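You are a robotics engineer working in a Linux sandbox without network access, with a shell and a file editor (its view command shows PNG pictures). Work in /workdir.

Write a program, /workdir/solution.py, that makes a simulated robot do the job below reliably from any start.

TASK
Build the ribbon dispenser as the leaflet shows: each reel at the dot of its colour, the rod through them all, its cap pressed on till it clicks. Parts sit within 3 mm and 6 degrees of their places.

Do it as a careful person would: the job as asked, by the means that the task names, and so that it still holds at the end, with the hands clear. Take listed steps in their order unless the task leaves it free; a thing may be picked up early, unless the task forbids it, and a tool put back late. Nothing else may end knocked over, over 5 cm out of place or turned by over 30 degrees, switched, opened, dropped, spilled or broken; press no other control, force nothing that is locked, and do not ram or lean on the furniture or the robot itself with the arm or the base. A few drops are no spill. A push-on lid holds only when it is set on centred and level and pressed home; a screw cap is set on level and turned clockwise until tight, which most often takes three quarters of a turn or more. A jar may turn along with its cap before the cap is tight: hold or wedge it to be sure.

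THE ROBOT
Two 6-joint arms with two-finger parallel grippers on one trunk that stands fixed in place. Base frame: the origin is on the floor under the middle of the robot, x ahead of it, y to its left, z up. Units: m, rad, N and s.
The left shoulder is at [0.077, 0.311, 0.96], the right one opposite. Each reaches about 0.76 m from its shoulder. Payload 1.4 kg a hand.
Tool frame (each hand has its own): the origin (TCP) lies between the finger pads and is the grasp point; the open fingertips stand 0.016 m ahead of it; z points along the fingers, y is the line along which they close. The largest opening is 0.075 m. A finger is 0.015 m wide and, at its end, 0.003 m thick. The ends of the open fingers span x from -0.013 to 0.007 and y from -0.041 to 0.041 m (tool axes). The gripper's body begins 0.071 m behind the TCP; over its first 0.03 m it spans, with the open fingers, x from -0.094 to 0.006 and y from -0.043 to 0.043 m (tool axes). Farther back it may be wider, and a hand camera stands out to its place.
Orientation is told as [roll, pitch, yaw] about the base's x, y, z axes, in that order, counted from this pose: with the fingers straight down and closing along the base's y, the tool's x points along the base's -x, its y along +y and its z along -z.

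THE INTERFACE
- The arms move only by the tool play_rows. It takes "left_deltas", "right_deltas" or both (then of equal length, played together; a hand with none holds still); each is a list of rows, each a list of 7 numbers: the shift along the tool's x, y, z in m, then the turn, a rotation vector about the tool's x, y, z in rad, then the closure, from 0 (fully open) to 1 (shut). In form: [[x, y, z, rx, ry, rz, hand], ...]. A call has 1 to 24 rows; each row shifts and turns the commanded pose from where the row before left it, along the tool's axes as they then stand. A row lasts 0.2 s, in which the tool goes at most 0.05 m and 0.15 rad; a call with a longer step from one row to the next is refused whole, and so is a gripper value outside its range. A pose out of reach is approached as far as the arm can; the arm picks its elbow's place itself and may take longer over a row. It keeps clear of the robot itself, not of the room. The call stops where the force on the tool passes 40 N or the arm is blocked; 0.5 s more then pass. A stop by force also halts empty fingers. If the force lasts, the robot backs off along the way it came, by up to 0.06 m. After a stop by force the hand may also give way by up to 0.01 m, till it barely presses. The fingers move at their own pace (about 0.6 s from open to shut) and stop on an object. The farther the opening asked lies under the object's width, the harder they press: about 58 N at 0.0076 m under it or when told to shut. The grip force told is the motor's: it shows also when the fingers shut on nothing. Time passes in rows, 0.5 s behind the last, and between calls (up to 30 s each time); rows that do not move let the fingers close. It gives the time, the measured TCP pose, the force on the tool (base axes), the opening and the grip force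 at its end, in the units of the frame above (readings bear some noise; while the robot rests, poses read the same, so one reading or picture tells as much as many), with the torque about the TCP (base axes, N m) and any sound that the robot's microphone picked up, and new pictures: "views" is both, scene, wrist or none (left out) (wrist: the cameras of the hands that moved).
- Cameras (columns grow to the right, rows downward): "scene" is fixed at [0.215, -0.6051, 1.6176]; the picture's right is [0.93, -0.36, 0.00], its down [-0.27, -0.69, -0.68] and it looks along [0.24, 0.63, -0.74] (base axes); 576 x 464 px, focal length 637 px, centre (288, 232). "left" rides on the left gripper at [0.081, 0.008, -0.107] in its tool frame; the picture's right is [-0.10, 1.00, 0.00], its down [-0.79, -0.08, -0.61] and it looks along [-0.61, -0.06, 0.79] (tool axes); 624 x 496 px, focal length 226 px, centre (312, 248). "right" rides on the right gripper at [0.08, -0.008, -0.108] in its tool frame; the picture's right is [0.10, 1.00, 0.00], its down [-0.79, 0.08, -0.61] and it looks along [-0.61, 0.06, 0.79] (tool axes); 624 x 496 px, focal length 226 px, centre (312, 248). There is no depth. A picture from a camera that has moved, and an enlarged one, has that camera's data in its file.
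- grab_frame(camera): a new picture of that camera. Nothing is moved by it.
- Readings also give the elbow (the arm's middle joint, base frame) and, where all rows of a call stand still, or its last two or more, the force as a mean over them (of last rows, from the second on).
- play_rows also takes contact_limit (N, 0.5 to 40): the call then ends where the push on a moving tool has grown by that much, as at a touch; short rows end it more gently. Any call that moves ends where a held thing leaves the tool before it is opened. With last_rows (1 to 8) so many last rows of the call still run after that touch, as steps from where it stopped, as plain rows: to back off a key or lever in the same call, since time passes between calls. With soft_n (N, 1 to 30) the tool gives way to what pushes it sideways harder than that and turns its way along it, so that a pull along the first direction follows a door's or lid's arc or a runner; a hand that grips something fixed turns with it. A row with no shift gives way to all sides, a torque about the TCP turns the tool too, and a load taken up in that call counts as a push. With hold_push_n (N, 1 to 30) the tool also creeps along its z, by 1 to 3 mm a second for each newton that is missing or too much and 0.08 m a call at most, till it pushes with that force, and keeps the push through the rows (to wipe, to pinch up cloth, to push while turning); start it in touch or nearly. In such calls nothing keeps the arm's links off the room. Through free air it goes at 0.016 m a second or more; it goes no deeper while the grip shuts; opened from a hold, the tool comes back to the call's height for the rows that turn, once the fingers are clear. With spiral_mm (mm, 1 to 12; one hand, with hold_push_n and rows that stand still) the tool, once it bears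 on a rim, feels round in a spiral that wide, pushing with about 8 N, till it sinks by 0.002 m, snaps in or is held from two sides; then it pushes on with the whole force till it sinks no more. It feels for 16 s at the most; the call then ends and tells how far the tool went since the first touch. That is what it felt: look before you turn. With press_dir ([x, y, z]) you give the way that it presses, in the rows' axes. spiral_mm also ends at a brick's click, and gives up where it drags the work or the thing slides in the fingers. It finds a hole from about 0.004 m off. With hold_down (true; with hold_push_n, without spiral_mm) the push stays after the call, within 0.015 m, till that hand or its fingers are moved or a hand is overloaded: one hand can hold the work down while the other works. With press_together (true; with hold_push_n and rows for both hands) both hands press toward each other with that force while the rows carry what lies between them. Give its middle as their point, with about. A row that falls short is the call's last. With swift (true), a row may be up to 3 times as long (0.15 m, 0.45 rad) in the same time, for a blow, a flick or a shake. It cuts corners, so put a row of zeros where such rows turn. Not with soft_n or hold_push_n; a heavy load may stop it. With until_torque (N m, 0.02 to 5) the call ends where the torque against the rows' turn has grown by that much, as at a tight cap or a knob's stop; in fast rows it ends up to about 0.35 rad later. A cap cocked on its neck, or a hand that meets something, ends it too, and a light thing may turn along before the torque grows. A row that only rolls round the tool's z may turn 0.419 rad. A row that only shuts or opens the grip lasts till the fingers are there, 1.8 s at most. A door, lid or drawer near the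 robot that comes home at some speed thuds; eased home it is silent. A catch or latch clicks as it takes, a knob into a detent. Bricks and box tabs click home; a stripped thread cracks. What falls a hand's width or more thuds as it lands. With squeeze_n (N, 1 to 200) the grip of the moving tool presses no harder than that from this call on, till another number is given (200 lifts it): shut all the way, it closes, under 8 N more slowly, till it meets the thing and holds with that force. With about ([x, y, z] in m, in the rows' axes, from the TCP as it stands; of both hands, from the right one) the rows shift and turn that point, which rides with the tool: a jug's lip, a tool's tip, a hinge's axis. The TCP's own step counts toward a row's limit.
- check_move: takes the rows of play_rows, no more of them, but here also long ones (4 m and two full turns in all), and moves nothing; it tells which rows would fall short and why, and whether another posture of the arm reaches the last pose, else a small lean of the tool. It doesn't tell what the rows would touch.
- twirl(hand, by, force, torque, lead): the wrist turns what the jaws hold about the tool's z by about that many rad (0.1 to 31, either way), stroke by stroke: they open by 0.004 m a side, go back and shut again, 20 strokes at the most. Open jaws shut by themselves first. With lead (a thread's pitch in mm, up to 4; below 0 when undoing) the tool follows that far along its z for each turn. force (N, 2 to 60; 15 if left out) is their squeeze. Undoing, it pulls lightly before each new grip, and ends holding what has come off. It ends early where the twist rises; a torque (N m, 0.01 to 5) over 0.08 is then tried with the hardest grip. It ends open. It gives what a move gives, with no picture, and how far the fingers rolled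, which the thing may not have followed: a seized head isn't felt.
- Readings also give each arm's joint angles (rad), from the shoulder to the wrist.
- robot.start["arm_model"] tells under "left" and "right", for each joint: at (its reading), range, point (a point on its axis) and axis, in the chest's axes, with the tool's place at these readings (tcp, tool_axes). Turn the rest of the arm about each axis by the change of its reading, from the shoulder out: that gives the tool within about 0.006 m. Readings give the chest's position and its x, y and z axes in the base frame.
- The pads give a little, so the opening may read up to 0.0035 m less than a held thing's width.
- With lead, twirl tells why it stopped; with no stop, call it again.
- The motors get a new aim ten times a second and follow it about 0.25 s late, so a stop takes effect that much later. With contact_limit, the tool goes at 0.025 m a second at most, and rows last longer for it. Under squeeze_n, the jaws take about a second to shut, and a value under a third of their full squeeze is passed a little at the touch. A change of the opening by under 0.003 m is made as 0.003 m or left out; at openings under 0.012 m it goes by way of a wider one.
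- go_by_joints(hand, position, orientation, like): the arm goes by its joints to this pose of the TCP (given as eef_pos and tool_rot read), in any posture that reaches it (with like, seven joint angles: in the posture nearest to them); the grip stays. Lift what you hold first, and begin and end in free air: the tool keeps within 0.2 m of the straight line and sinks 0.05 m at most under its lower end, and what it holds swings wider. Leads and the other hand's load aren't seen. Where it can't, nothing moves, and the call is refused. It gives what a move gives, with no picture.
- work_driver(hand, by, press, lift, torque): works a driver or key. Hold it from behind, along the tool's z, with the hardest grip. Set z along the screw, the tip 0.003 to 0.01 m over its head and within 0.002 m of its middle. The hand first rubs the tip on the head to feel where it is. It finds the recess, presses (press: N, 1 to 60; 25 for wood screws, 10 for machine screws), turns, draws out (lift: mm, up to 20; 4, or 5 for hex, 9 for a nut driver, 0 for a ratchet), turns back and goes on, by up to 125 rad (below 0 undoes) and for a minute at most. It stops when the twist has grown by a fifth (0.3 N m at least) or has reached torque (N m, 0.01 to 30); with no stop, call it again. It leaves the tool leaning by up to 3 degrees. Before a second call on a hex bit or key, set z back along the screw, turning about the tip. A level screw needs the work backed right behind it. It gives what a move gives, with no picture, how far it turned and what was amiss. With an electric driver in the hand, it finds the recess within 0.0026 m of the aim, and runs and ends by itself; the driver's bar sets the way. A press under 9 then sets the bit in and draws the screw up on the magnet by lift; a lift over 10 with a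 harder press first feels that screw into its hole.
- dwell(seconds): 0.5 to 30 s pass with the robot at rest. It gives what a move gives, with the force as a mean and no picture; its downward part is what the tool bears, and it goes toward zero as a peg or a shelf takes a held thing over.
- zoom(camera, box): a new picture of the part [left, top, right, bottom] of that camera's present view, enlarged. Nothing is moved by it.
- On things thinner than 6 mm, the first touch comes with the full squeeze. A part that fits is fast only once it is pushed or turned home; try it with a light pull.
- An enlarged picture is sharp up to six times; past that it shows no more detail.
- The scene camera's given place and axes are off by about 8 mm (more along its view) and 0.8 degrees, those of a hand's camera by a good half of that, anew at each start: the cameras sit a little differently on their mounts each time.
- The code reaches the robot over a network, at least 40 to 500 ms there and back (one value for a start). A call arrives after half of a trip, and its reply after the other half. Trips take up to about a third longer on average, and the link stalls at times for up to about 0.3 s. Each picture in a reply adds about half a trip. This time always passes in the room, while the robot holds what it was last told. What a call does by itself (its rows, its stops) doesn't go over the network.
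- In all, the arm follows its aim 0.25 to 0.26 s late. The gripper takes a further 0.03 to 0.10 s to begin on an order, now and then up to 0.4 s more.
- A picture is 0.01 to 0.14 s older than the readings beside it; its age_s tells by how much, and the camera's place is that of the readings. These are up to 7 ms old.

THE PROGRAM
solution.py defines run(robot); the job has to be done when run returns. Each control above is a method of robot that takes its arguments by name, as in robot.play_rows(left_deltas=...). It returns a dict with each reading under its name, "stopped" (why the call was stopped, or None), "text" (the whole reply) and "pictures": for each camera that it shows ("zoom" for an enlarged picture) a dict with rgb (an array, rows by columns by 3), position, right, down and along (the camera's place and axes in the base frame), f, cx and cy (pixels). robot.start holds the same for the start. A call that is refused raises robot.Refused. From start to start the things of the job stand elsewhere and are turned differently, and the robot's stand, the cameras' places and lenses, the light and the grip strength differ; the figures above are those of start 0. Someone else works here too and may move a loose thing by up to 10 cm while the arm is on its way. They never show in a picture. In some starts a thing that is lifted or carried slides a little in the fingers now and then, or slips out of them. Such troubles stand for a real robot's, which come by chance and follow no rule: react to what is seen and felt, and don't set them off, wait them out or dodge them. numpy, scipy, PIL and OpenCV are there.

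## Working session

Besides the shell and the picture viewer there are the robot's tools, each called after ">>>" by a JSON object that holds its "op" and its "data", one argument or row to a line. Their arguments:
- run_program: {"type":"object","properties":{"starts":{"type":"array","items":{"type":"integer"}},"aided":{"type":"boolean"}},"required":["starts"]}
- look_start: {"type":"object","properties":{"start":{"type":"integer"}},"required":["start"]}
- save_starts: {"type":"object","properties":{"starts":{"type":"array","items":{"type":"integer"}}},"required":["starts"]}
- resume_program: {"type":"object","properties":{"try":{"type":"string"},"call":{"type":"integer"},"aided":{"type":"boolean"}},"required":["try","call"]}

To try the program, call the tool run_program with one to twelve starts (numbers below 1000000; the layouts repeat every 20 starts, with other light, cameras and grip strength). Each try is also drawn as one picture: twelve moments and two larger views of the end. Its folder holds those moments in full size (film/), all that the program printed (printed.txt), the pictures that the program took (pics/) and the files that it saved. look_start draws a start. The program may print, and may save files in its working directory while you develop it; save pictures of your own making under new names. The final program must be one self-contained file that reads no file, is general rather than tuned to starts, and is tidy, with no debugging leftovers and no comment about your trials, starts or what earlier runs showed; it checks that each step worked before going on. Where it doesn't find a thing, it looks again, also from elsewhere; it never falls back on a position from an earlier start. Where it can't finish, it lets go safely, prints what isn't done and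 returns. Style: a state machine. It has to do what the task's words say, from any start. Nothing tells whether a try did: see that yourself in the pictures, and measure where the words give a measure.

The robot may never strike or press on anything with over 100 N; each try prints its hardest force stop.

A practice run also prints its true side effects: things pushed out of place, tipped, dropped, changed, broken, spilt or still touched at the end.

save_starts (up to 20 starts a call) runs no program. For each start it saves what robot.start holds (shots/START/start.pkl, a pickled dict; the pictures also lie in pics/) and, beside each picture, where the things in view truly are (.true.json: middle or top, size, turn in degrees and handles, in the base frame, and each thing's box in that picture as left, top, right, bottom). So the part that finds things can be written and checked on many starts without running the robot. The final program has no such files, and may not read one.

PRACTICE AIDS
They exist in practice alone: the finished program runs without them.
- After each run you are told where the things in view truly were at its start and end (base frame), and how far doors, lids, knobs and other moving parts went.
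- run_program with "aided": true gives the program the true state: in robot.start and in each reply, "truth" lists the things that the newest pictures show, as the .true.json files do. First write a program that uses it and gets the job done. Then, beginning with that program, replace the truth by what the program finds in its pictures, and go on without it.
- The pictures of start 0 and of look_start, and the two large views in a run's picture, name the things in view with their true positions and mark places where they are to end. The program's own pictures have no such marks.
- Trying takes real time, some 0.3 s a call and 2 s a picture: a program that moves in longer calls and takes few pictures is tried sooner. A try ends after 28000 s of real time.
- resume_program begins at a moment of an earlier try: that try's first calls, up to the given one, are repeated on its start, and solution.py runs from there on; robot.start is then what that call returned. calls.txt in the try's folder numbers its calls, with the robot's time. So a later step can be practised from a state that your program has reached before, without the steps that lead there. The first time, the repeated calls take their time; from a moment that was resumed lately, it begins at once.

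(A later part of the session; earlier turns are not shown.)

```bash
cd /workdir && cat src/a_geom.py src/b_shape.py src/c_parts.py
```

```text
"""Builds the ribbon dispenser: cradle, end boards, dividers, reels, rod and cap."""

import collections
import contextlib
import copy
import enum
import functools
import heapq
import itertools

import cv2
import numpy as np
from scipy.linalg import block_diag
from scipy.spatial import ConvexHull
from scipy.spatial.transform import Rotation

X, Y, Z = np.eye(3)

# Kinds of edge: plain; seen only on the outline; too fine and repetitive for a wide search.
SHARP, ROUND, FINE = range(3)


# ---------------------------------------------------------------- poses

def rotation(vector):
    return cv2.Rodrigues(np.asarray(vector, float))[0]


def rotation_vector(matrix):
    return Rotation.from_matrix(matrix).as_rotvec()


def orthonormal(matrix):
    left, _, right = np.linalg.svd(matrix)
    return left @ right


def pose(position=(0, 0, 0), axes=np.eye(3)):
    result = np.eye(4)
    result[:3, :3], result[:3, 3] = axes, position
    return result


def inverse(frame):
    return pose(-frame[:3, :3].T @ frame[:3, 3], frame[:3, :3].T)


def place(frame, points):
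    return np.asarray(points) @ frame[:3, :3].T + frame[:3, 3]


def shifted(frame, shift):
    return pose(frame[:3, 3] + shift, frame[:3, :3])


def nudged(frame, step):
    """The frame shifted by step[:3] and turned about its origin by step[3:], in outer axes."""
    return pose(frame[:3, 3] + step[:3], rotation(step[3:]) @ frame[:3, :3])


def difference(frame, start):
    """The step that nudges start to frame."""
    return np.r_[frame[:3, 3] - start[:3, 3], rotation_vector(frame[:3, :3] @ start[:3, :3].T)]


def between(start, end, share):
    return nudged(start, share * difference(end, start))


def upright(x, y, z, yaw=0.0):
    return pose((x, y, z), rotation(Z * yaw))


def heading(frame):
    """How far the frame's y axis is turned about the vertical."""
    return np.arctan2(-frame[0, 1], frame[1, 1])


def wrapped(angle):
    return (angle + np.pi) % (2 * np.pi) - np.pi


def unit(vectors):
    return vectors / (np.linalg.norm(vectors, axis=-1, keepdims=True) + 1e-12)


# ---------------------------------------------------------------- shapes

class Shape:
    """Convex solids, which hide what lies behind them, and points along the edges.

    The points inside show the shape's colour; marks are (colour, points) of other colours.
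    Riders are (shape, pose) of things that move with it."""

    def __init__(self, colour, inside=()):
        self.colour, self.inside = colour, np.array(inside)
        self.marks, self.riders, self.solids, self.corners = [], [], [], []
        self.points, self.tangents = np.zeros((0, 3)), np.zeros((0, 3))
        self.sides = np.zeros((0, 2, 3))
        self.kinds = np.zeros(0, int)

    def bounds(self):
        corners = np.vstack(self.corners)
        return corners.min(0), corners.max(0)

    def riders_at(self, frame):
        return [(shape, frame @ seat) for shape, seat in self.riders]

    def edge(self, start, end, sides, spacing=0.003, kind=SHARP):
        """An edge between two faces, given by their normals."""
        start, end = np.asarray(start, float), np.asarray(end, float)
        count = max(1, round(np.linalg.norm(end - start) / spacing))
        share = (np.arange(count)[:, None] + 0.5) / count
        self.points = np.r_[self.points, start + share * (end - start)]
        self.tangents = np.r_[self.tangents, [unit(end - start)] * count]
        self.sides = np.r_[self.sides, [sides] * count]
        self.kinds = np.r_[self.kinds, [kind] * count]

    def circle(self, centre, normal, radius, count=16):
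        """The rim of a dot or a hole on a face."""
        first = unit(np.cross(normal, X if abs(normal[0]) < 0.9 else Y))
        second = np.cross(normal, first)
        for angle in np.arange(count) * 2 * np.pi / count:
            spoke = first * np.cos(angle) + second * np.sin(angle)
            point, along = centre + radius * spoke, np.cross(normal, spoke) * 1e-4
            self.edge(point - along, point + along, (normal, normal))

    def hull(self, corners):
        corners = np.asarray(corners, float)
        self.solids.append(np.unique(ConvexHull(corners).equations.round(7), axis=0))
        self.corners.append(corners)

    def box(self, *spans):
        self.hull(list(itertools.product(*spans)))

    def prism(self, outline, low, high, spacing=0.003, kind=SHARP, solid=True):
        """A convex outline in (x, z), given anticlockwise, drawn out along y."""
        ring = np.array([(x, 0, z) for x, z in outline])
        lower, upper = ring + low * Y, ring + high * Y
        normals = unit(np.cross(upper - lower, np.roll(ring, -1, 0) - ring))
        if solid:
            self.hull(np.r_[lower, upper])
        for k in range(len(ring)):
            self.edge(lower[k - 1], lower[k], (normals[k - 1], -Y), spacing, kind)
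            self.edge(upper[k - 1], upper[k], (normals[k - 1], Y), spacing, kind)
            smooth = normals[k - 1] @ normals[k] > 0.8
            self.edge(lower[k], upper[k], (normals[k - 1], normals[k]), spacing,
                      ROUND if smooth else kind)

    def lathe(self, profile, count, spacing):
        """A convex body round the y axis, given by (y, radius) pairs. Only its outline shows."""
        rings = np.array([[(x, y, z) for x, z in round_outline(radius, count)] for y, radius in profile])
        self.hull(np.vstack(rings))
        bands = unit(np.cross(rings[1:] - rings[:-1], np.roll(rings[1:], -1, 1) - rings[1:]))
        normals = [[-Y] * count, *bands, [Y] * count]
        for k in range(count):
            for ring, before, after in zip(rings, normals, normals[1:]):
                self.edge(ring[k - 1], ring[k], (before[k - 1], after[k - 1]), spacing, ROUND)
            for lower, upper, band in zip(rings, rings[1:], bands):
                self.edge(lower[k], upper[k], (band[k - 1], band[k]), spacing, ROUND)


def lattice(*spans):
    """Points spread evenly over a box, each side given as (low, high, count)."""
    return list(itertools.product(*(np.linspace(*span) for span in spans)))


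def round_outline(radius, count=24):
    angles = np.arange(count) * 2 * np.pi / count
    return radius * np.c_[np.cos(angles), np.sin(angles)]


def hidden(points, eye, bodies):
    """Which points lie behind one of the bodies, each a (shape, pose), as seen from the eye."""
    result = np.zeros(len(points), bool)
    ends = points + unit(eye - points) * 0.0012
    for shape, frame in bodies:
        back = inverse(frame)
        start = place(back, eye)
        rays = place(back, ends) - start
        for planes in shape.solids:
            height = planes[:, :3] @ start + planes[:, 3] + 0.00005
            rate = rays @ planes[:, :3].T
            reach = -height / np.where(np.abs(rate) < 1e-12, 1e-12, rate)
            enter = np.where(rate <= -1e-12, reach, 0).max(1)
            leave = np.where(rate > -1e-12, reach, 1).min(1)
            result |= np.maximum(enter, 0) < np.minimum(leave, 1)
    return result



def gap(points, bodies):
    """The least distance from the points to the boxes round the bodies."""
    result = 1.0
    for shape, frame in bodies:
        low, high = shape.bounds
        local = place(inverse(frame), points)
        result = min(result, np.linalg.norm(local - np.clip(local, low, high), axis=1).min())
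    return result

# ---------------------------------------------------------------- the parts of the kit
# Every part has its y axis along the rod and its origin on the rod's line, except the cradle,
# whose origin is under its middle. In the cradle, y points to the red end and -x to the dots.

TABLE = 0.74
REEL_COLOURS = ("red", "orange", "yellow", "green", "blue", "purple")
CRADLE_HALF_LENGTH, CRADLE_HALF_WIDTH = 0.1215, 0.042
CRADLE_FOOT = 0.002  # the rounded lower edge, which the pictures don't show
WALL_TOP, FLOOR_TOP = 0.028, 0.012
PITCH = 0.0344
BOARD_SLOT = 0.1047
HOLE_HEIGHT = 0.0287
AXIS_HEIGHT = FLOOR_TOP + HOLE_HEIGHT
BOARD_HEIGHT, BOARD_THICKNESS = 0.066, 0.009
DIVIDER_HEIGHT, DIVIDER_THICKNESS = 0.054, 0.006
REEL_RADIUS, REEL_WIDTH = 0.0245, 0.024
ROD_HALF_LENGTH, ROD_RADIUS, ROD_REST_HEIGHT = 0.127, 0.004, 0.016
HEAD_LENGTH, HEAD_RADIUS = 0.020, 0.010
CAP_LENGTH, CAP_RADIUS = 0.020, 0.009


def bay(index):
    return (2.5 - index) * PITCH


def cradle_shape():
    shape = Shape("brown", lattice((-0.027, 0.034, 4), (-0.113, 0.113, 12), (0.008, 0.027, 2)))
    length, width, top = CRADLE_HALF_LENGTH, CRADLE_HALF_WIDTH - 0.0001, WALL_TOP - 0.0004
    inner_length, inner_width = length - 0.0117, 0.0295
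    shape.prism([(-width, 0.0003), (width, 0.0003), (width, top), (-width, top)],
                -length, length, 0.004, solid=False)
    shape.box((-width, width), (-length, length), (0, FLOOR_TOP))
    for side in (-1, 1):
        shape.box((side * inner_width, side * width), (-length, length), (0, top))
        shape.box((-width, width), (side * inner_length, side * length), (0, top))
        shape.edge((side * inner_width, -inner_length, top), (side * inner_width, inner_length, top),
                   (Z, -side * X), 0.006, FINE)
        shape.edge((-inner_width, side * inner_length, top), (inner_width, side * inner_length, top),
                   (Z, -side * Y), 0.004, FINE)
    block = [(0.0066, FLOOR_TOP), (0.031, FLOOR_TOP - 0.001), (0.031, top + 0.0003), (0.0224, top + 0.0003)]
    for y, colour in zip(map(bay, range(6)), REEL_COLOURS):
        shape.marks.append((colour, lattice((-0.0385, -0.0335, 3), (y - 0.002, y + 0.002, 2), (WALL_TOP, WALL_TOP, 1))))
        shape.circle(np.array([-0.036, y, WALL_TOP + 0.0004]), Z, 0.005)
        shape.circle(np.array([-0.0425, y, 0.015]), -X, 0.008)
        for outline in (block, [(-x, z) for x, z in block[::-1]]):
            shape.prism(outline, y - 0.0138, y + 0.0138, 0.006, FINE)
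    return shape


def plate_shape(colour, height, thickness, hole, corner=0.012):
    half, bottom, top = 0.029, -HOLE_HEIGHT, height - HOLE_HEIGHT
    shape = Shape(colour, lattice((-0.023, 0.023, 4), (0, 0, 1), (bottom + 0.014, top - 0.005, 5)))
    right = [(half - 0.0012, bottom), (half, bottom + 0.0012)]
    right += [(half - corner + corner * np.cos(a), top - corner + corner * np.sin(a))
              for a in np.linspace(0, np.pi / 2, 5)]
    shape.prism(right + [(-x, z) for x, z in right[::-1]], -thickness / 2, thickness / 2)
    for side in (-1, 1):
        shape.circle(side * Y * thickness / 2, side * Y, hole, 10)
    return shape


def reel_shape(colour):
    shape = Shape(colour, [(x, y, z) for x, z in round_outline(0.018, 10) for y in (-0.008, 0, 0.008)])
    half = REEL_WIDTH / 2
    for side in (-1, 1):
        shape.prism(round_outline(REEL_RADIUS, 32), *sorted((side * half, side * (half - 0.0012))))
        shape.circle(side * Y * half, side * Y, 0.0089)
    shape.prism(round_outline(REEL_RADIUS - 0.002, 32), -half + 0.0012, half - 0.0012, kind=ROUND)
    return shape


def rod_shape():
    """The head is at +y."""
    shape = Shape("brass", lattice((0, 0, 1), (-0.12, 0.105, 30), (0, 0, 1)))
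    shape.marks.append(("black", lattice((-0.004, 0.004, 2), (0.114, 0.122, 2), (0, 0, 1))))
    end, neck = ROD_HALF_LENGTH, ROD_HALF_LENGTH - HEAD_LENGTH
    shape.lathe([(-end, 0.0015), (0.0053 - end, ROD_RADIUS), (neck, ROD_RADIUS)], 16, 0.0025)
    shape.lathe([(neck, HEAD_RADIUS), (end - 0.0016, HEAD_RADIUS), (end, HEAD_RADIUS - 0.0016)], 20, 0.0015)
    return shape


def cap_shape():
    """The opening is at +y."""
    shape = Shape("black", lattice((-0.005, 0.005, 3), (-0.007, 0.007, 3), (-0.004, 0.004, 2)))
    end = CAP_LENGTH / 2
    shape.lathe([(-end, CAP_RADIUS - 0.002), (0.002 - end, CAP_RADIUS), (end - 0.001, CAP_RADIUS),
                 (end, CAP_RADIUS - 0.001)], 20, 0.001)
    return shape


@functools.cache
def gripper_points(opening):
    """Points on the fingers, the gripper's body and the camera, in the tool frame."""
    depths = np.linspace(0.016, -0.066, 18)
    far, thick = (np.interp(-depths, (-0.016, -0.004, 0.011, 0.04, 0.066), values) for values in (
        (-0.005, -0.016, -0.026, -0.047, -0.085), (0.003, 0.005, 0.007, 0.019, 0.030)))
    fingers = [(x, side * (opening / 2 + y), z) for z, back, width in zip(depths, far, thick)
               for x in np.linspace(back, 0.006, 4) for y in (0, width) for side in (-1, 1)]
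    return np.array(fingers + lattice((-0.094, 0.008, 6), (-0.05, 0.05, 6), (-0.071, -0.11, 2))
                    + lattice((-0.08, -0.008, 3), (-0.036, 0.036, 3), (-0.14, -0.22, 3))
                    + lattice((0.06, 0.115, 4), (-0.032, 0.032, 4), (-0.088, -0.145, 3)))


def gripper_shape(opening, margin=0.002):
    """The fingers and the gripper's body in the tool frame, as a blind for the cameras."""
    shape = Shape("black")
    for side in (-1, 1):
        sections = [(0.016 + margin, -0.008, 0.003), (-0.008, -0.022, 0.007),
                    (-0.035, -0.048, 0.019), (-0.066, -0.094, 0.030)]
        for pair in zip(sections, sections[1:]):
            shape.hull([(x, side * (opening / 2 + y), z) for z, far, thick in pair
                        for x in (far - margin, 0.007 + margin) for y in (-margin / 2, thick + margin)])
    shape.box((-0.094, 0.010), (-0.055, 0.055), (-0.062, -0.14))
    return shape


def finger_outline(opening):
    """The edges of the fingers as their own camera sees them."""
    shape = Shape("black")
    for side in (-1, 1):
        line = [(-0.0382, 0, -0.03), (-0.0158, 0, 0.004), (-0.0048, 0, 0.016), (0.0057, 0, 0.016),
                (0.0057, 0.0027, 0.016), (0.006, 0.0072, -0.0111), (0.006, 0.0193, -0.04)]
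        line = [(x, side * (opening / 2 + y), z) for x, y, z in line]
        for start, end in zip(line, line[1:]):
            shape.edge(start, end, (X, X), 0.0015)
    return shape
```

```bash
cd /workdir && cat src/d_vision.py
```

```text
# ---------------------------------------------------------------- pictures

# Hue in degrees, saturation and brightness, each as (low, high), with the table taken as white.
COLOURS = {
    "brown": ((12, 29), (0.30, 1.0), (0.0, 0.68)),
    "tan": ((28, 42), (0.30, 0.85), (0.33, 1.3)),
    "brass": ((32, 52), (0.35, 1.0), (0.15, 1.3)),
    "red": ((-15, 11), (0.35, 1.0), (0.2, 1.5)),
    "orange": ((18, 33), (0.42, 1.0), (0.5, 1.5)),
    "yellow": ((42, 64), (0.35, 1.0), (0.3, 1.5)),
    "green": ((75, 135), (0.25, 1.0), (0.15, 1.5)),
    "blue": ((200, 240), (0.25, 1.0), (0.15, 1.5)),
    "purple": ((255, 310), (0.20, 1.0), (0.15, 1.5)),
    "black": ((-60, 360), (0.0, 0.45), (0.0, 0.33)),
}
HAND_FOCAL = 226.0
DIRECTIONS = 12
OUTLINE_BLUR = 0.4  # px
MARK_MERIT = 0.1  # what a mark of the right colour adds to a match
SURE = 0.6  # the score from which a sighting is believed


def white_point(rgb):
    pixels = rgb.reshape(-1, 3)[::7].astype(np.float32) + 1
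    light = pixels.mean(1)
    return np.median(pixels[light >= np.percentile(light, 60)], 0)


def picture_frame(picture):
    return pose(picture["position"], orthonormal(np.c_[picture["right"], picture["down"], picture["along"]]))


class View:
    """A picture with the best known pose of its camera. Blinds ride with the camera."""

    def __init__(self, picture, frame, white=None, blinds=()):
        self.rgb = picture["rgb"]
        self.frame, self.blinds = frame, list(blinds)
        self.focal = picture["f"]
        self.centre = np.array([picture["cx"], picture["cy"]]) - 0.5
        self.size = np.array(self.rgb.shape[1::-1])
        self.scale = max(1.0, self.focal / HAND_FOCAL) ** 0.6
        self.white = white_point(self.rgb) if white is None else white
        self.image = cv2.GaussianBlur(self.rgb.astype(np.float32), (0, 0), 0.7) / self.white
        self.colour_maps = {}

    def register(self, seen, known):
        """Moves the camera so that a thing that it saw at one pose lies at the known one."""
        correction = known @ inverse(seen)
        self.frame = correction @ self.frame

    def project(self, points):
        local = place(inverse(self.frame), points)
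        return self.centre + self.focal * local[..., :2] / np.maximum(local[..., 2:], 1e-3)

    def rays(self, pixels):
        local = np.c_[(pixels - self.centre) / self.focal, np.ones(len(pixels))]
        return local @ self.frame[:3, :3].T

    def inside(self, pixels, margin=4):
        return ((pixels > margin) & (pixels < self.size - 1 - margin)).all(-1)

    def sees(self, points, bodies=()):
        blinds = [(shape, self.frame @ frame) for shape, frame in self.blinds]
        result = self.inside(self.project(points))
        result[result] = ~hidden(points[result], self.frame[:3, 3], [*bodies, *blinds])
        return result

    def read(self, layer, pixels, *index):
        """The values of a map at the nearest pixels."""
        spots = np.clip(np.rint(pixels), 0, self.size - 1).astype(int)
        return layer[(*index, spots[..., 1], spots[..., 0])]

    def colour(self, name):
        """How well each pixel has this colour, from 0 to 1."""
        if name not in self.colour_maps:
            hsv = cv2.cvtColor(cv2.GaussianBlur(self.image, (0, 0), 0.6) + 0.01, cv2.COLOR_RGB2HSV)
            hsv[..., 0] = (hsv[..., 0] + 30) % 360 - 30
            result = 1.0
            for k, ((low, high), soft) in enumerate(zip(COLOURS[name], (5.0, 0.12, 0.12))):
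                outside = np.maximum(low - hsv[..., k], hsv[..., k] - high)
                result = result * np.clip(1 - outside / soft, 0, 1)
            self.colour_maps[name] = result
        return self.colour_maps[name]

    def edges(self):
        """For each direction, how clear an edge crosses it near each pixel, from 0 to 1."""
        image = np.sqrt(cv2.GaussianBlur(self.image, (0, 0), 0.6 * self.scale))
        across, down = (cv2.Sobel(image, -1, *order) * self.scale / 8 for order in ((1, 0), (0, 1)))
        layers = []
        for angle in np.arange(DIRECTIONS) * np.pi / DIRECTIONS:
            normal = np.linalg.norm(across * np.cos(angle) + down * np.sin(angle), axis=2)
            along = np.linalg.norm(down * np.cos(angle) - across * np.sin(angle), axis=2)
            strength = np.maximum(normal - along, 0).astype(np.float32)
            layers.append(cv2.GaussianBlur(strength / (strength + 0.03), (0, 0), 0.7 * self.scale))
        return np.array(layers)

    def edge_strength(self, pixels, normals):
        turn = np.arctan2(normals[..., 1], normals[..., 0]) / np.pi * DIRECTIONS
        return self.read(self.edges, pixels, np.rint(turn).astype(int) % DIRECTIONS)

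    def nearest_edges(self, pixels, normals, radius):
        """How far along each normal the picture has an edge, and how strong it is."""
        steps = np.arange(-radius - 1.5, radius + 1.51, 0.5)
        profile = 0
        for aside in (-self.scale, 0, self.scale):
            spots = (pixels + aside * normals[:, ::-1] * (1, -1))[:, None] + normals[:, None] * steps[:, None]
            profile = profile + cv2.remap(self.image, spots.astype(np.float32), None, cv2.INTER_CUBIC,
                                          borderMode=cv2.BORDER_REPLICATE) / 3
        slope = np.linalg.norm(profile[:, 2:] - profile[:, :-2], axis=2)
        before, middle, after, steps = slope[:, :-2], slope[:, 1:-1], slope[:, 2:], steps[2:-2]
        merit = np.minimum(middle, 0.2) * np.exp(-(steps / radius) ** 2)
        merit *= (middle >= before) & (middle > after)
        best = np.arange(len(pixels)), merit.argmax(1)
        bend = np.minimum(before[best] - 2 * middle[best] + after[best], -1e-6)
        offsets = steps[best[1]] + np.clip(0.25 * (before[best] - after[best]) / bend, -0.5, 0.5)
        return offsets, middle[best] * (merit[best] > 0)


# ---------------------------------------------------------------- fitting shapes to pictures

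def facing(shape, frame, points, view):
    """Which edge points face the camera, and which of these lie on the outline."""
    towards = unit(view.frame[:3, 3] - points) @ frame[:3, :3]
    front = (shape.sides * towards[..., None, :]).sum(-1)
    outline = (front[..., 0] > 0) != (front[..., 1] > 0)
    return np.where(shape.kinds == ROUND, outline, front.max(-1) > 0.02), outline


def edge_normals(shape, frame, points, view):
    """The pixels of the edge points, and the edges' outward normals in the picture."""
    pixels = view.project(points)
    along = unit(view.project(points + shape.tangents @ frame[:3, :3].T * 1e-4) - pixels)
    normals = along[..., ::-1] * (1, -1)
    outward = view.project(points + shape.sides.sum(1) @ frame[:3, :3].T * 1e-4) - pixels
    return pixels, normals * np.where((normals * outward).sum(-1, keepdims=True) < 0, -1, 1)


def visible_edges(shape, frame, view, others, fine=True):
    """Points, pixels, normals and outline flags of the edges that the view should show."""
    points = place(frame, shape.points)
    shown, outline = facing(shape, frame, points, view)
    shown &= fine | (shape.kinds != FINE)
    shown[shown] = view.sees(points[shown], [(shape, frame), *shape.riders_at(frame), *others])
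    pixels, normals = edge_normals(shape, frame, points, view)
    return points[shown], pixels[shown], normals[shown], (outline & (shape.kinds != FINE))[shown]


def pixel_rates(view, frame, points, normals):
    """How the pixels move along their normals when the frame is nudged."""
    local = place(inverse(view.frame), points)
    slope = np.c_[normals, -(normals * local[:, :2]).sum(1) / local[:, 2]] * view.focal / local[:, 2:]
    slope = slope @ view.frame[:3, :3].T
    return np.c_[slope, np.cross(points - frame[:3, 3], slope)]


def stiffness(frame, spread):
    """The weight of a guess with this spread of shifts and turns along its own axes."""
    axes = np.kron(np.eye(2), frame[:3, :3])
    return axes @ np.diag(np.asarray(spread, float) ** -2) @ axes.T


Sighting = collections.namedtuple("Sighting", "frame score count weight")


def refine(shape, frame, guess, spread, views, others, radii):
    """Pulls the shape's edges onto those of the pictures, within ever smaller radii.

    Blur makes an outline look a little wider or narrower; that is fitted as a seventh unknown."""
    prior = block_diag(stiffness(guess, spread), OUTLINE_BLUR ** -2)
    for radius in radii:
        rows = []
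        for view in views:
            points, pixels, normals, outline = visible_edges(shape, frame, view, others, radius < 2.6)
            if len(points):
                offsets, strengths = view.nearest_edges(pixels, normals, radius * view.scale)
                weights = np.clip(strengths / 0.1, 0, 1) * (strengths > 0.02) * min(0.5, 60 / len(points))
                rates = pixel_rates(view, frame, points, normals)
                rows.append(np.c_[rates / view.scale, outline, offsets / view.scale, weights])
        if not rows:
            return Sighting(frame, 0.0, 0, prior[:6, :6])
        rows = np.vstack(rows)
        rates, offsets, weights = rows[:, :7], rows[:, 7], rows[:, 8]
        step, drift = np.zeros(7), np.r_[difference(frame, guess), 0]
        for _ in range(5):
            trust = weights / (1 + ((offsets - rates @ step) / (0.3 * radius)) ** 2) / (0.3 * radius) ** 2
            weight = rates.T @ (rates * trust[:, None]) + prior
            step = np.linalg.solve(weight, rates.T @ (trust * offsets) - prior @ drift)
        frame = nudged(frame, step[:6])
    hits = (np.abs(offsets - rates @ step) < 0.8) & (weights > 0)
    return Sighting(frame, hits.mean() * colour_share(shape, frame, views, others), len(hits),
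                    np.linalg.inv(np.linalg.inv(weight)[:6, :6]))


def colour_share(shape, frame, views, others):
    """How well the shape shows its colours, where three quarters count as all and a few points tell little."""
    result, others = 1.0, [*shape.riders_at(frame), *others]
    for spots in ([(shape.colour, shape.inside)] if len(shape.inside) else [], shape.marks):
        values = [1.0] * 3
        for view, (colour, points) in itertools.product(views, spots):
            points = place(frame, points)
            values += list(view.read(view.colour(colour), view.project(points[view.sees(points, others)])))
        result *= min(1.0, np.mean(values) / 0.75)
    return result


def likely_shifts(shape, frame, view, others, reach, count=3):
    """The poses, within reach (m) across the view, at which the outline matches best."""
    points, pixels, normals, outline = visible_edges(shape, frame, view, others, False)
    if len(points) < 8:
        return []
    every = slice(None, None, max(1, len(points) // 150))
    points, pixels, normals, outline = points[every], pixels[every], normals[every], outline[every]
    span = reach * view.focal / np.median(place(inverse(view.frame), points)[:, 2])
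    stride = max(view.scale, span / 30)
    steps = np.arange(-np.ceil(span / stride), np.ceil(span / stride) + 1) * stride
    shifts = np.stack(np.meshgrid(steps, steps), -1)
    spots = pixels + shifts[:, :, None]
    merit = view.edge_strength(spots, normals).mean(-1)
    if outline.any():
        colour, step = view.colour(shape.colour), normals[outline] * 2 * view.scale
        merit += 0.4 * view.read(colour, spots[:, :, outline] - step).mean(-1)
        merit -= 0.15 * view.read(colour, spots[:, :, outline] + 1.5 * step).mean(-1)
    for name, mark in shape.marks:
        mark = place(frame, mark)
        merit += MARK_MERIT * view.read(view.colour(name), view.project(mark) + shifts[:, :, None]).mean(-1)
    merit = merit.astype(np.float32)
    peaks = np.argwhere(merit >= cv2.dilate(merit, np.ones((5, 5), np.uint8)))
    peaks = sorted(map(tuple, peaks), key=lambda peak: -merit[peak])[:count]
    return [(points, shifts[peak]) for peak in peaks if merit[peak] > 0.75 * merit.max()]


def locate(shape, guess, spread, views, others=(), reach=0.0):
    """Finds the shape near the guess. The first view is searched as far as reach (m)."""
    starts = [guess]
    for points, shift in likely_shifts(shape, guess, views[0], others, reach) if reach else []:
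        rates = np.vstack([pixel_rates(views[0], guess, points, np.tile(axis, (len(points), 1)))
                           for axis in np.eye(2)]) / np.sqrt(len(points))
        wanted = np.repeat(shift, len(points)) / np.sqrt(len(points))
        starts.append(nudged(guess, np.linalg.solve(rates.T @ rates + stiffness(guess, spread) * 4,
                                                    rates.T @ wanted)))
    tries = [refine(shape, start, guess, spread, views[:1], others, (5, 4, 3, 2.5, 2)) for start in starts]
    best = max(tries, key=lambda sighting: sighting.score * min(1.0, sighting.count / 30))
    return refine(shape, best.frame, guess, spread, views, others, (3, 2, 1.5, 1.5, 1.2))



def table_matches(shape, rests, view, others):
    """Poses on the table at which the shape matches the view, best first.

    Each of the rests is a way for the shape to lie at x = y = 0."""
    colour = view.colour(shape.colour)
    step = max(0.003, np.ptp(shape.inside, axis=0).min() / 4)
    grid = np.mgrid[0.15:0.85:step, -0.55:0.55:step, 0:1].reshape(3, -1).T
    middle = shape.inside.mean(0)
    grid = grid + place(rests[0], middle) * Z
    grid = grid[view.read(colour, view.project(grid)) > 0.5]
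    grid = grid[view.sees(grid, others)]
    tiles = grid[:, 0] // 0.05 * 100 + grid[:, 1] // 0.05
    matches = []
    for tile, rest in itertools.product(np.unique(tiles), rests):
        shifts = (grid[tiles == tile] - place(rest, middle)) * (1, 1, 0)
        pixels = view.project(shifts[:, None] + place(rest, shape.inside))
        cover = (view.read(colour, pixels) * view.inside(pixels)).mean(1)
        shifts, cover = shifts[cover > 0.5], cover[cover > 0.5]
        if len(shifts):
            frame = shifted(rest, shifts[0])
            points = place(frame, shape.points)
            chosen = np.flatnonzero(facing(shape, frame, points, view)[1] & (shape.kinds != FINE))
            chosen = chosen[::max(1, len(chosen) // 50)]
            normals = edge_normals(shape, frame, points, view)[1][chosen]
            pixels = view.project(points[chosen] + (shifts - shifts[0])[:, None])
            merit = cover + view.edge_strength(pixels, normals).mean(1)
            merit -= view.read(colour, pixels + 3 * view.scale * normals).mean(1)
            for name, mark in shape.marks:
                pixels = view.project(shifts[:, None] + place(rest, mark))
                merit += MARK_MERIT * view.read(view.colour(name), pixels).mean(1)
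            matches.append((merit.max(), shifted(rest, shifts[merit.argmax()])))
    return [frame for _, frame in sorted(matches, key=lambda match: -match[0])]


def search(shape, rests, spread, view, others, tries=8):
    """Sightings of things of this shape on the table, the likeliest first."""
    found, tried = [], []
    for guess in table_matches(shape, rests, view, others):
        if len(tried) == tries:
            break
        if view.sees(place(guess, shape.inside), [(shape, frame) for frame in found]).mean() < 0.5 or any(
                np.abs(difference(guess, old) / (0.01, 0.01, 0.01, 0.3, 0.3, 0.3)).max() < 1 for old in tried):
            continue
        tried.append(guess)
        sighting = locate(shape, guess, spread, [view], others, reach=0.006)
        if sighting.score > SURE and sighting.count > 15:
            found.append(sighting.frame)
            yield sighting


def levelled(frame, rest):
    """The frame as it would be if it rested exactly like this."""
    return pose((*frame[:2, 3], rest[2, 3]), rotation(np.cross(frame[:3, :3] @ rest[2, :3], Z)) @ frame[:3, :3])


def corroborate(shape, rest, spread, first, views, others):
    """What all the views that show the place make of a sighting. Its count is that of the views that agree."""
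    guess = levelled(first.frame, rest)
    sightings = [locate(shape, guess, spread, [view], others, 0.01) for view in views
                 if view.sees(place(guess, shape.inside), others).mean() > 0.7]
    sure = [sighting for sighting in sightings if sighting.score > SURE]
    if not sure:
        return Sighting(guess, 0.0, 0, None)
    frame = nudged(guess, np.median([difference(sighting.frame, guess) for sighting in sure], 0))
    errors = [difference(sighting.frame, frame) for sighting in sightings]
    scores = np.array([sighting.score * (error @ stiffness(frame, spread) @ error < 4)
                       for sighting, error in zip(sightings, errors)])
    return Sighting(levelled(frame, rest), scores.mean(), np.sum(scores > SURE), None)


def best_apart(shape, candidates, others, least):
    """The best of the corroborated sightings, as bodies that overlap neither each other nor the others."""
    chosen = []
    for found in sorted(candidates, key=lambda found: -found.score * min(found.count, 3)):
        points = place(found.frame, shape.inside)
        if found.score > least and found.count > 1 and gap(points, others) > 0.002 and gap(points, chosen) > 0.008:
            chosen.append((shape, found.frame))
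    return chosen
```

```bash
cd /workdir && cat src/e_hand.py
```

```text
# ---------------------------------------------------------------- the hands

FULL_OPENING = 0.075
CLEAR_HEIGHT = TABLE + 0.105  # above everything on the table
MOVING_JOINTS = [0, 1, 3, 4, 5, 6]
ELBOW_UP = np.array([0.0, 0.5, 1.5, 0.9, 1.57, 0.0])
DOWN = np.diag([-1.0, 1.0, -1.0])
# How far each joint's command must lead before the joint follows, and the spread of its play.
FRICTION_LEAD = np.array([0.003, 0.015, 0.007, 0.006, 0.005, 0.005])
JOINT_STIFFNESS = np.array([80, 80, 80, 10, 10, 10])  # N m / rad
JOINT_PLAY = np.array([0.002, 0.003, 0.003, 0.004, 0.003, 0.003])
STRAIGHTEST, STEADY_ELBOW = 0.72, 1.0  # a nearly straight arm wobbles after each move
FLEX = 0.0015  # how far the arm gives under a light push without its readings showing it
SHELF_FRONT, SHELF_TOP, COLUMN_RADIUS = 0.16, 0.852, 0.05  # the robot's own body


class Setback(Exception):
    """A step did not work out as planned."""


def tool_axes(yaw=0.0, pitch=0.0, roll=0.0):
    """Fingers down, tipped away from the hand's camera by pitch, and turned by yaw."""
    return rotation(Z * yaw) @ rotation(-Y * pitch) @ rotation(X * roll) @ DOWN


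class Chain:
    """The kinematics of an arm."""

    def __init__(self, model, chest):
        self.zero, self.limits = (np.array(model[key])[MOVING_JOINTS] for key in ("at", "range"))
        self.points = place(chest, model["point"])[MOVING_JOINTS]
        self.axes = unit(np.array(model["axis"]) @ chest[:3, :3].T)[MOVING_JOINTS]
        self.tool = chest @ pose(model["tcp"], orthonormal(np.transpose(model["tool_axes"])))

    def forward(self, joints):
        """The tool's pose, and how each joint nudges it."""
        frame, points, axes = np.eye(4), [], []
        for point, axis, angle in zip(self.points, self.axes, joints - self.zero):
            points.append(place(frame, point))
            axes.append(frame[:3, :3] @ axis)
            turn = rotation(axis * angle)
            frame = frame @ pose(point - turn @ point, turn)
        frame = frame @ self.tool
        return frame, np.c_[np.cross(axes, frame[:3, 3] - points), axes].T

    def solve(self, target, joints):
        for _ in range(25):
            frame, rates = self.forward(joints)
            error = difference(target, frame)
            if np.abs(error).max() < 1e-6:
                return joints
            step = np.linalg.solve(rates.T @ rates + 1e-6 * np.eye(6), rates.T @ error)
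            joints = joints + step * min(1.0, 0.5 / np.abs(step).max())
        return None


class Hand:
    """An arm with its gripper and camera. Poses are true ones, as far as calibration tells."""

    def __init__(self, robot, side):
        start = robot.start
        self.robot, self.side = robot, side
        self.outward = 1 if side == "left" else -1
        self.chain = Chain(start["arm_model"][side],
                           pose(start["chest position"], np.transpose(start["chest axes"])))
        self.base = self.chain.points[0]
        self.forget_calibration()
        self.friction = FRICTION_LEAD
        self.note(start)
        self.command = self.chain.forward(self.joints)[0]
        self.closure = 1 - min(1.0, self.opening / FULL_OPENING)
        picture = start["pictures"][side]
        self.white = white_point(picture["rgb"])
        self.told_mount = inverse(self.command) @ picture_frame(picture)

    def note(self, reply):
        self.reply = reply
        axes = Rotation.from_euler("xyz", reply[self.side + "_tool_rot"]).as_matrix() @ DOWN
        self.joints = np.array(reply[self.side + "_joint angles"])[MOVING_JOINTS]
        self.note_pose(pose(reply[self.side + "_eef_pos"], axes))
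        self.opening = reply[self.side + "_grip_width"]
        self.force = np.array(reply[self.side + "_wrist_force"])

    def note_pose(self, reading):
        joints = self.chain.solve(reading, self.joints)
        if joints is not None:
            self.joints = joints

    # -- calibration

    def forget_calibration(self):
        self.lessons = 0
        self.errors = np.zeros(18)  # of the six joint readings, the arm's stand and the camera's mount
        self.doubt = np.diag([0.05, 0.02, 0.025, 0.06, 0.04, 0.05, 0.025, 0.025, 0.006, 0.01, 0.012, 0.0,
                              0.005, 0.005, 0.005, 0.007, 0.007, 0.007]) ** 2

    @property
    def stand(self):
        """Takes poses from where the arm is told to stand to where it does."""
        return nudged(pose(self.base), self.errors[6:12]) @ pose(-self.base)

    def tool_at(self, joints):
        frame, rates = self.chain.forward(joints + self.errors[:6])
        return self.stand @ frame, rates

    @property
    def tool(self):
        return self.tool_at(self.joints)[0]

    @property
    def mount(self):
        return nudged(self.told_mount, self.errors[12:])

    def joints_for(self, target):
        """The joint readings that put the tool there, or None where it is out of reach."""
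        way = target[:3, 3] - self.base
        bearing = np.arctan2(way[1], way[0])
        guess = ELBOW_UP + self.outward * np.array([-bearing, 0, 0, 0, 0, wrapped(heading(target) - bearing)])
        joints = self.chain.solve(inverse(self.stand) @ target, guess)
        return None if joints is None else joints - self.errors[:6]

    def leeway(self, target):
        """How far (rad) the joints stay from their limits with the tool there, or from a clash with the body."""
        joints = self.joints_for(target)
        if joints is None:
            return -1.0
        low, high = self.chain.limits.T
        x, y, z = place(self.chain.forward(joints)[0], gripper_points(0.045)).T
        body = np.minimum(np.maximum(x - SHELF_FRONT, z - SHELF_TOP),
                          np.hypot(x - self.base[0], y - self.base[1]) - COLUMN_RADIUS)
        return min((joints - low - (0, 0, STRAIGHTEST, 0, 0, 0)).min(), (high - joints - (0, 0, 0, 0.1, 0, 0)).min(),
                   10 * body.min())

    def rates_at(self, point):
        """How each of the errors nudges a frame that rides with the camera at this point."""
        tool, arm = self.tool_at(self.joints)
        stand, mount = np.eye(6), np.kron(np.eye(2), tool[:3, :3])
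        for rates, origin in ((arm, tool), (stand, pose(self.base)), (mount, tool @ self.mount)):
            rates[:3] += np.cross(rates[3:].T, point - origin[:3, 3]).T
        return np.c_[arm, stand, mount]

    def learn(self, sighting, truth, own=False):
        """Corrects the calibration by a sighting of a thing whose pose is known, unless they disagree.

        Of the hand's own fingers, only the camera's mount can be learnt."""
        rates, error = self.rates_at(sighting.frame[:3, 3]), difference(truth, sighting.frame)
        rates[:, :12] *= not own
        noise = rates[:, :6] * JOINT_PLAY ** 2 @ rates[:, :6].T + 4 * np.linalg.inv(sighting.weight)
        weight = np.linalg.inv(rates @ self.doubt @ rates.T + noise)
        if sighting.score < SURE or error @ weight @ error > 40:
            return False
        gain = self.doubt @ rates.T @ weight
        self.errors = self.errors + gain @ error
        self.doubt = self.doubt - gain @ rates @ self.doubt
        self.lessons += 1
        return True

    def learn_mount(self):
        """Measures where the camera sits, from how it sees the fingers."""
        view = self.look(place(self.tool, lattice((-0.04, 0.01, 2), (-0.06, 0.06, 2), (-0.04, 0.02, 2))))
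        view.blinds = ()
        sighting = locate(finger_outline(self.opening), self.tool, [0.006] * 3 + [0.03] * 3, [view], reach=0.012)
        note("fingers", round(sighting.score, 2), mm(difference(sighting.frame, self.tool)))
        return sighting.score > 0.8 and self.learn(sighting, self.tool, own=True)

    # -- seeing

    def look(self, points=None):
        """A view of this hand's camera, enlarged round the points if any are given."""
        if points is None:
            picture = self.robot.grab_frame(camera=self.side)["pictures"][self.side]
            self.white = white_point(picture["rgb"])
        else:
            picture = self.robot.zoom(camera=self.side, box=self.box_round(points))["pictures"]["zoom"]
        self.note_pose(picture_frame(picture) @ inverse(self.told_mount))
        return View(picture, self.tool @ self.mount, self.white,
                    [(gripper_shape(self.opening), inverse(self.mount))])

    def box_round(self, points):
        whole = self.robot.start["pictures"][self.side]
        size = np.array(whole["rgb"].shape[1::-1])
        local = place(inverse(self.tool @ self.mount), points)
        pixels = np.clip(size / 2 + whole["f"] * local[:, :2] / np.maximum(local[:, 2:], 0.01), 0, size)
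        half = size / 2 * np.clip(((np.ptp(pixels, axis=0) + 16) / size).max(), 0.2, 1.0)
        middle = np.clip((pixels.min(0) + pixels.max(0)) / 2, half, size - half)
        return [float(value) for value in (*(middle - half), *(middle + half))]

    # -- moving

    def rows(self, commands):
        """The rows that lead the command through these poses."""
        result = []
        for command in commands:
            step, self.command = inverse(self.command) @ command, command
            result.append([*map(float, (*step[:3, 3], *rotation_vector(step[:3, :3]), self.closure))])
        return result

    def follow(self, reply):
        """Takes in the reply to a move, and tells whether the move was cut short."""
        self.note(reply)
        stopped = bool(reply["stopped"]) or "out of reach" in reply["text"]
        if stopped:
            self.command = self.chain.forward(self.joints)[0]
        return stopped

    def play(self, commands, **options):
        """Sends the tool through these commanded poses, one a row, and tells whether it was stopped."""
        for first in range(0, len(commands), 24):
            rows = self.rows(commands[first:first + 24])
            if self.follow(self.robot.play_rows(**{self.side + "_deltas": rows}, **options)):
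                return True
        return False

    def rest(self):
        self.note(self.robot.dwell(seconds=0.8))

    def steer(self, goal, pace=0.03, free=True, **options):
        """Takes the joints to these readings, with commands that lead by the joints' friction.

        After a move in free air, what it missed by corrects the leads and the believed command."""
        if np.abs(goal - self.joints).max() > 2.2 and self.steer((goal + self.joints) / 2, pace, free, **options):
            return True  # the halfway pose makes the wrist turn the right way round
        way = np.tanh((goal - self.joints) / 0.003)
        far = np.abs(goal - self.joints) > 0.015
        lead = self.friction * way
        start, end = (self.chain.forward(joints + lead)[0] for joints in (self.joints, goal))
        stopped = self.play([*line(self.command, start, 0.04), *line(start, end, pace)], **options)
        if self.joints[2] < STEADY_ELBOW:
            self.rest()
        if free and not stopped:
            miss = np.clip(self.joints - goal, -0.02, 0.02)
            self.friction = np.clip(self.friction - 0.2 * miss * way * far, 0.0, 0.03)
            self.command = self.chain.forward(goal + lead + np.where(far, 0.3, 0.6) * miss)[0]
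        return stopped

    def move(self, target, pace=0.03, **options):
        goal = self.joints_for(target)
        if goal is None:
            raise Setback(f"the {self.side} hand cannot reach its goal")
        return self.steer(goal, pace, **options)

    def settle(self, target, tolerance=0.001, point=(0, 0, 0), tries=6):
        """Brings this point of the tool frame within the tolerance (one, or one per axis) of its place."""
        for _ in range(tries):
            error = difference(target @ pose(point), self.tool @ pose(point))
            if np.linalg.norm(error[:3] / tolerance) < 1 and np.linalg.norm(error[3:]) < 0.015:
                return True
            self.move(between(self.tool, target, 0.7), 0.01)
        return False

    def relax(self):
        """Takes the command back to where the arm is, so that it no longer pushes."""
        self.steer(self.joints, free=False)

    def feel_table(self, over):
        """Lowers the fingers from this pose onto the table, and tells how much higher it is than believed."""
        fingers = gripper_points(self.opening)
        self.move(shifted(over, Z * (TABLE - 0.008 - place(over, fingers)[:, 2].min())), 0.004, free=False)
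        return place(self.tool, fingers)[:, 2].min() - TABLE + FLEX

    def lifted(self, frame, height):
        """The frame raised to this height at least, and drawn in toward the arm's base if need be."""
        raised = shifted(frame, Z * max(0.0, height - frame[2, 3]))
        inward = unit((self.base - frame[:3, 3]) * (1, 1, 0))
        for way in np.arange(0, 0.2, 0.01):
            if self.leeway(shifted(raised, inward * way)) > 0:
                return shifted(raised, inward * way)
        return raised

    def travel(self, target, cargo=()):
        """Goes up, across and down to the target. The cargo is the points of a load, in the tool frame."""
        points = np.array([*gripper_points(FULL_OPENING), *cargo])
        height = CLEAR_HEIGHT - min((points @ frame[2, :3]).min() for frame in (self.tool, target))
        legs = [(self.lifted(self.tool, height), 0.02)] if self.tool[2, 3] < height - 0.012 else []
        if target[2, 3] < height - 0.012:
            legs += [(self.lifted(target, height), 0.03), (target, 0.02)]
        else:
            legs += [(target, 0.03)]
        for goal, pace in legs:
            if self.move(goal, pace) and np.linalg.norm(difference(goal, self.tool)[:3]) > 0.03:
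                raise Setback(f"the {self.side} hand was stopped on its way")

    def park(self):
        home = pose((self.base[0] + 0.24, self.base[1] + 0.06 * self.outward, TABLE + 0.2), tool_axes())
        if np.linalg.norm(difference(home, self.tool)) > 0.06:
            self.travel(home)

    def give_way(self, target):
        """Parks, unless there is room for the other hand at its target."""
        if self.outward * (self.tool[1, 3] - target[1, 3]) < 0.21:
            self.park()

    def vantage(self, point, distance, yaw=0.0, pitch=0.0, roll=0.0, slant=0.2):
        """A pose, tipped more if need be, from which the camera sees the point at this slant to the fingers."""
        ahead = self.mount[:3, 3] + distance * unit(np.array([-slant, 0.0, 1.0]))
        for tipped in np.arange(pitch, 1.0, 0.05):
            axes = tool_axes(yaw, tipped, roll)
            if self.leeway(pose(point - axes @ ahead, axes)) > 0.03:
                return pose(point - axes @ ahead, axes)
        return None

    def set_opening(self, opening, **options):
        self.closure = float(np.clip(1 - opening / FULL_OPENING, 0, 1))
        self.play([self.command], **options)

    def grip(self, width, squeeze=200):
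        """Shuts the fingers and tells whether they hold something of this width."""
        self.set_opening(0.0, squeeze_n=squeeze)
        return self.holds(width)

    def holds(self, width):
        return width - 0.0042 < self.opening < width + 0.002


def line(start, end, pace):
    """Poses from start (left out) to end, at most pace (m) apart."""
    step = difference(end, start)
    count = int(np.ceil(max(np.linalg.norm(step[:3]) / pace, np.linalg.norm(step[3:]) / (3 * pace), 1e-6)))
    return [nudged(start, step * k / count) for k in range(1, count + 1)]
```

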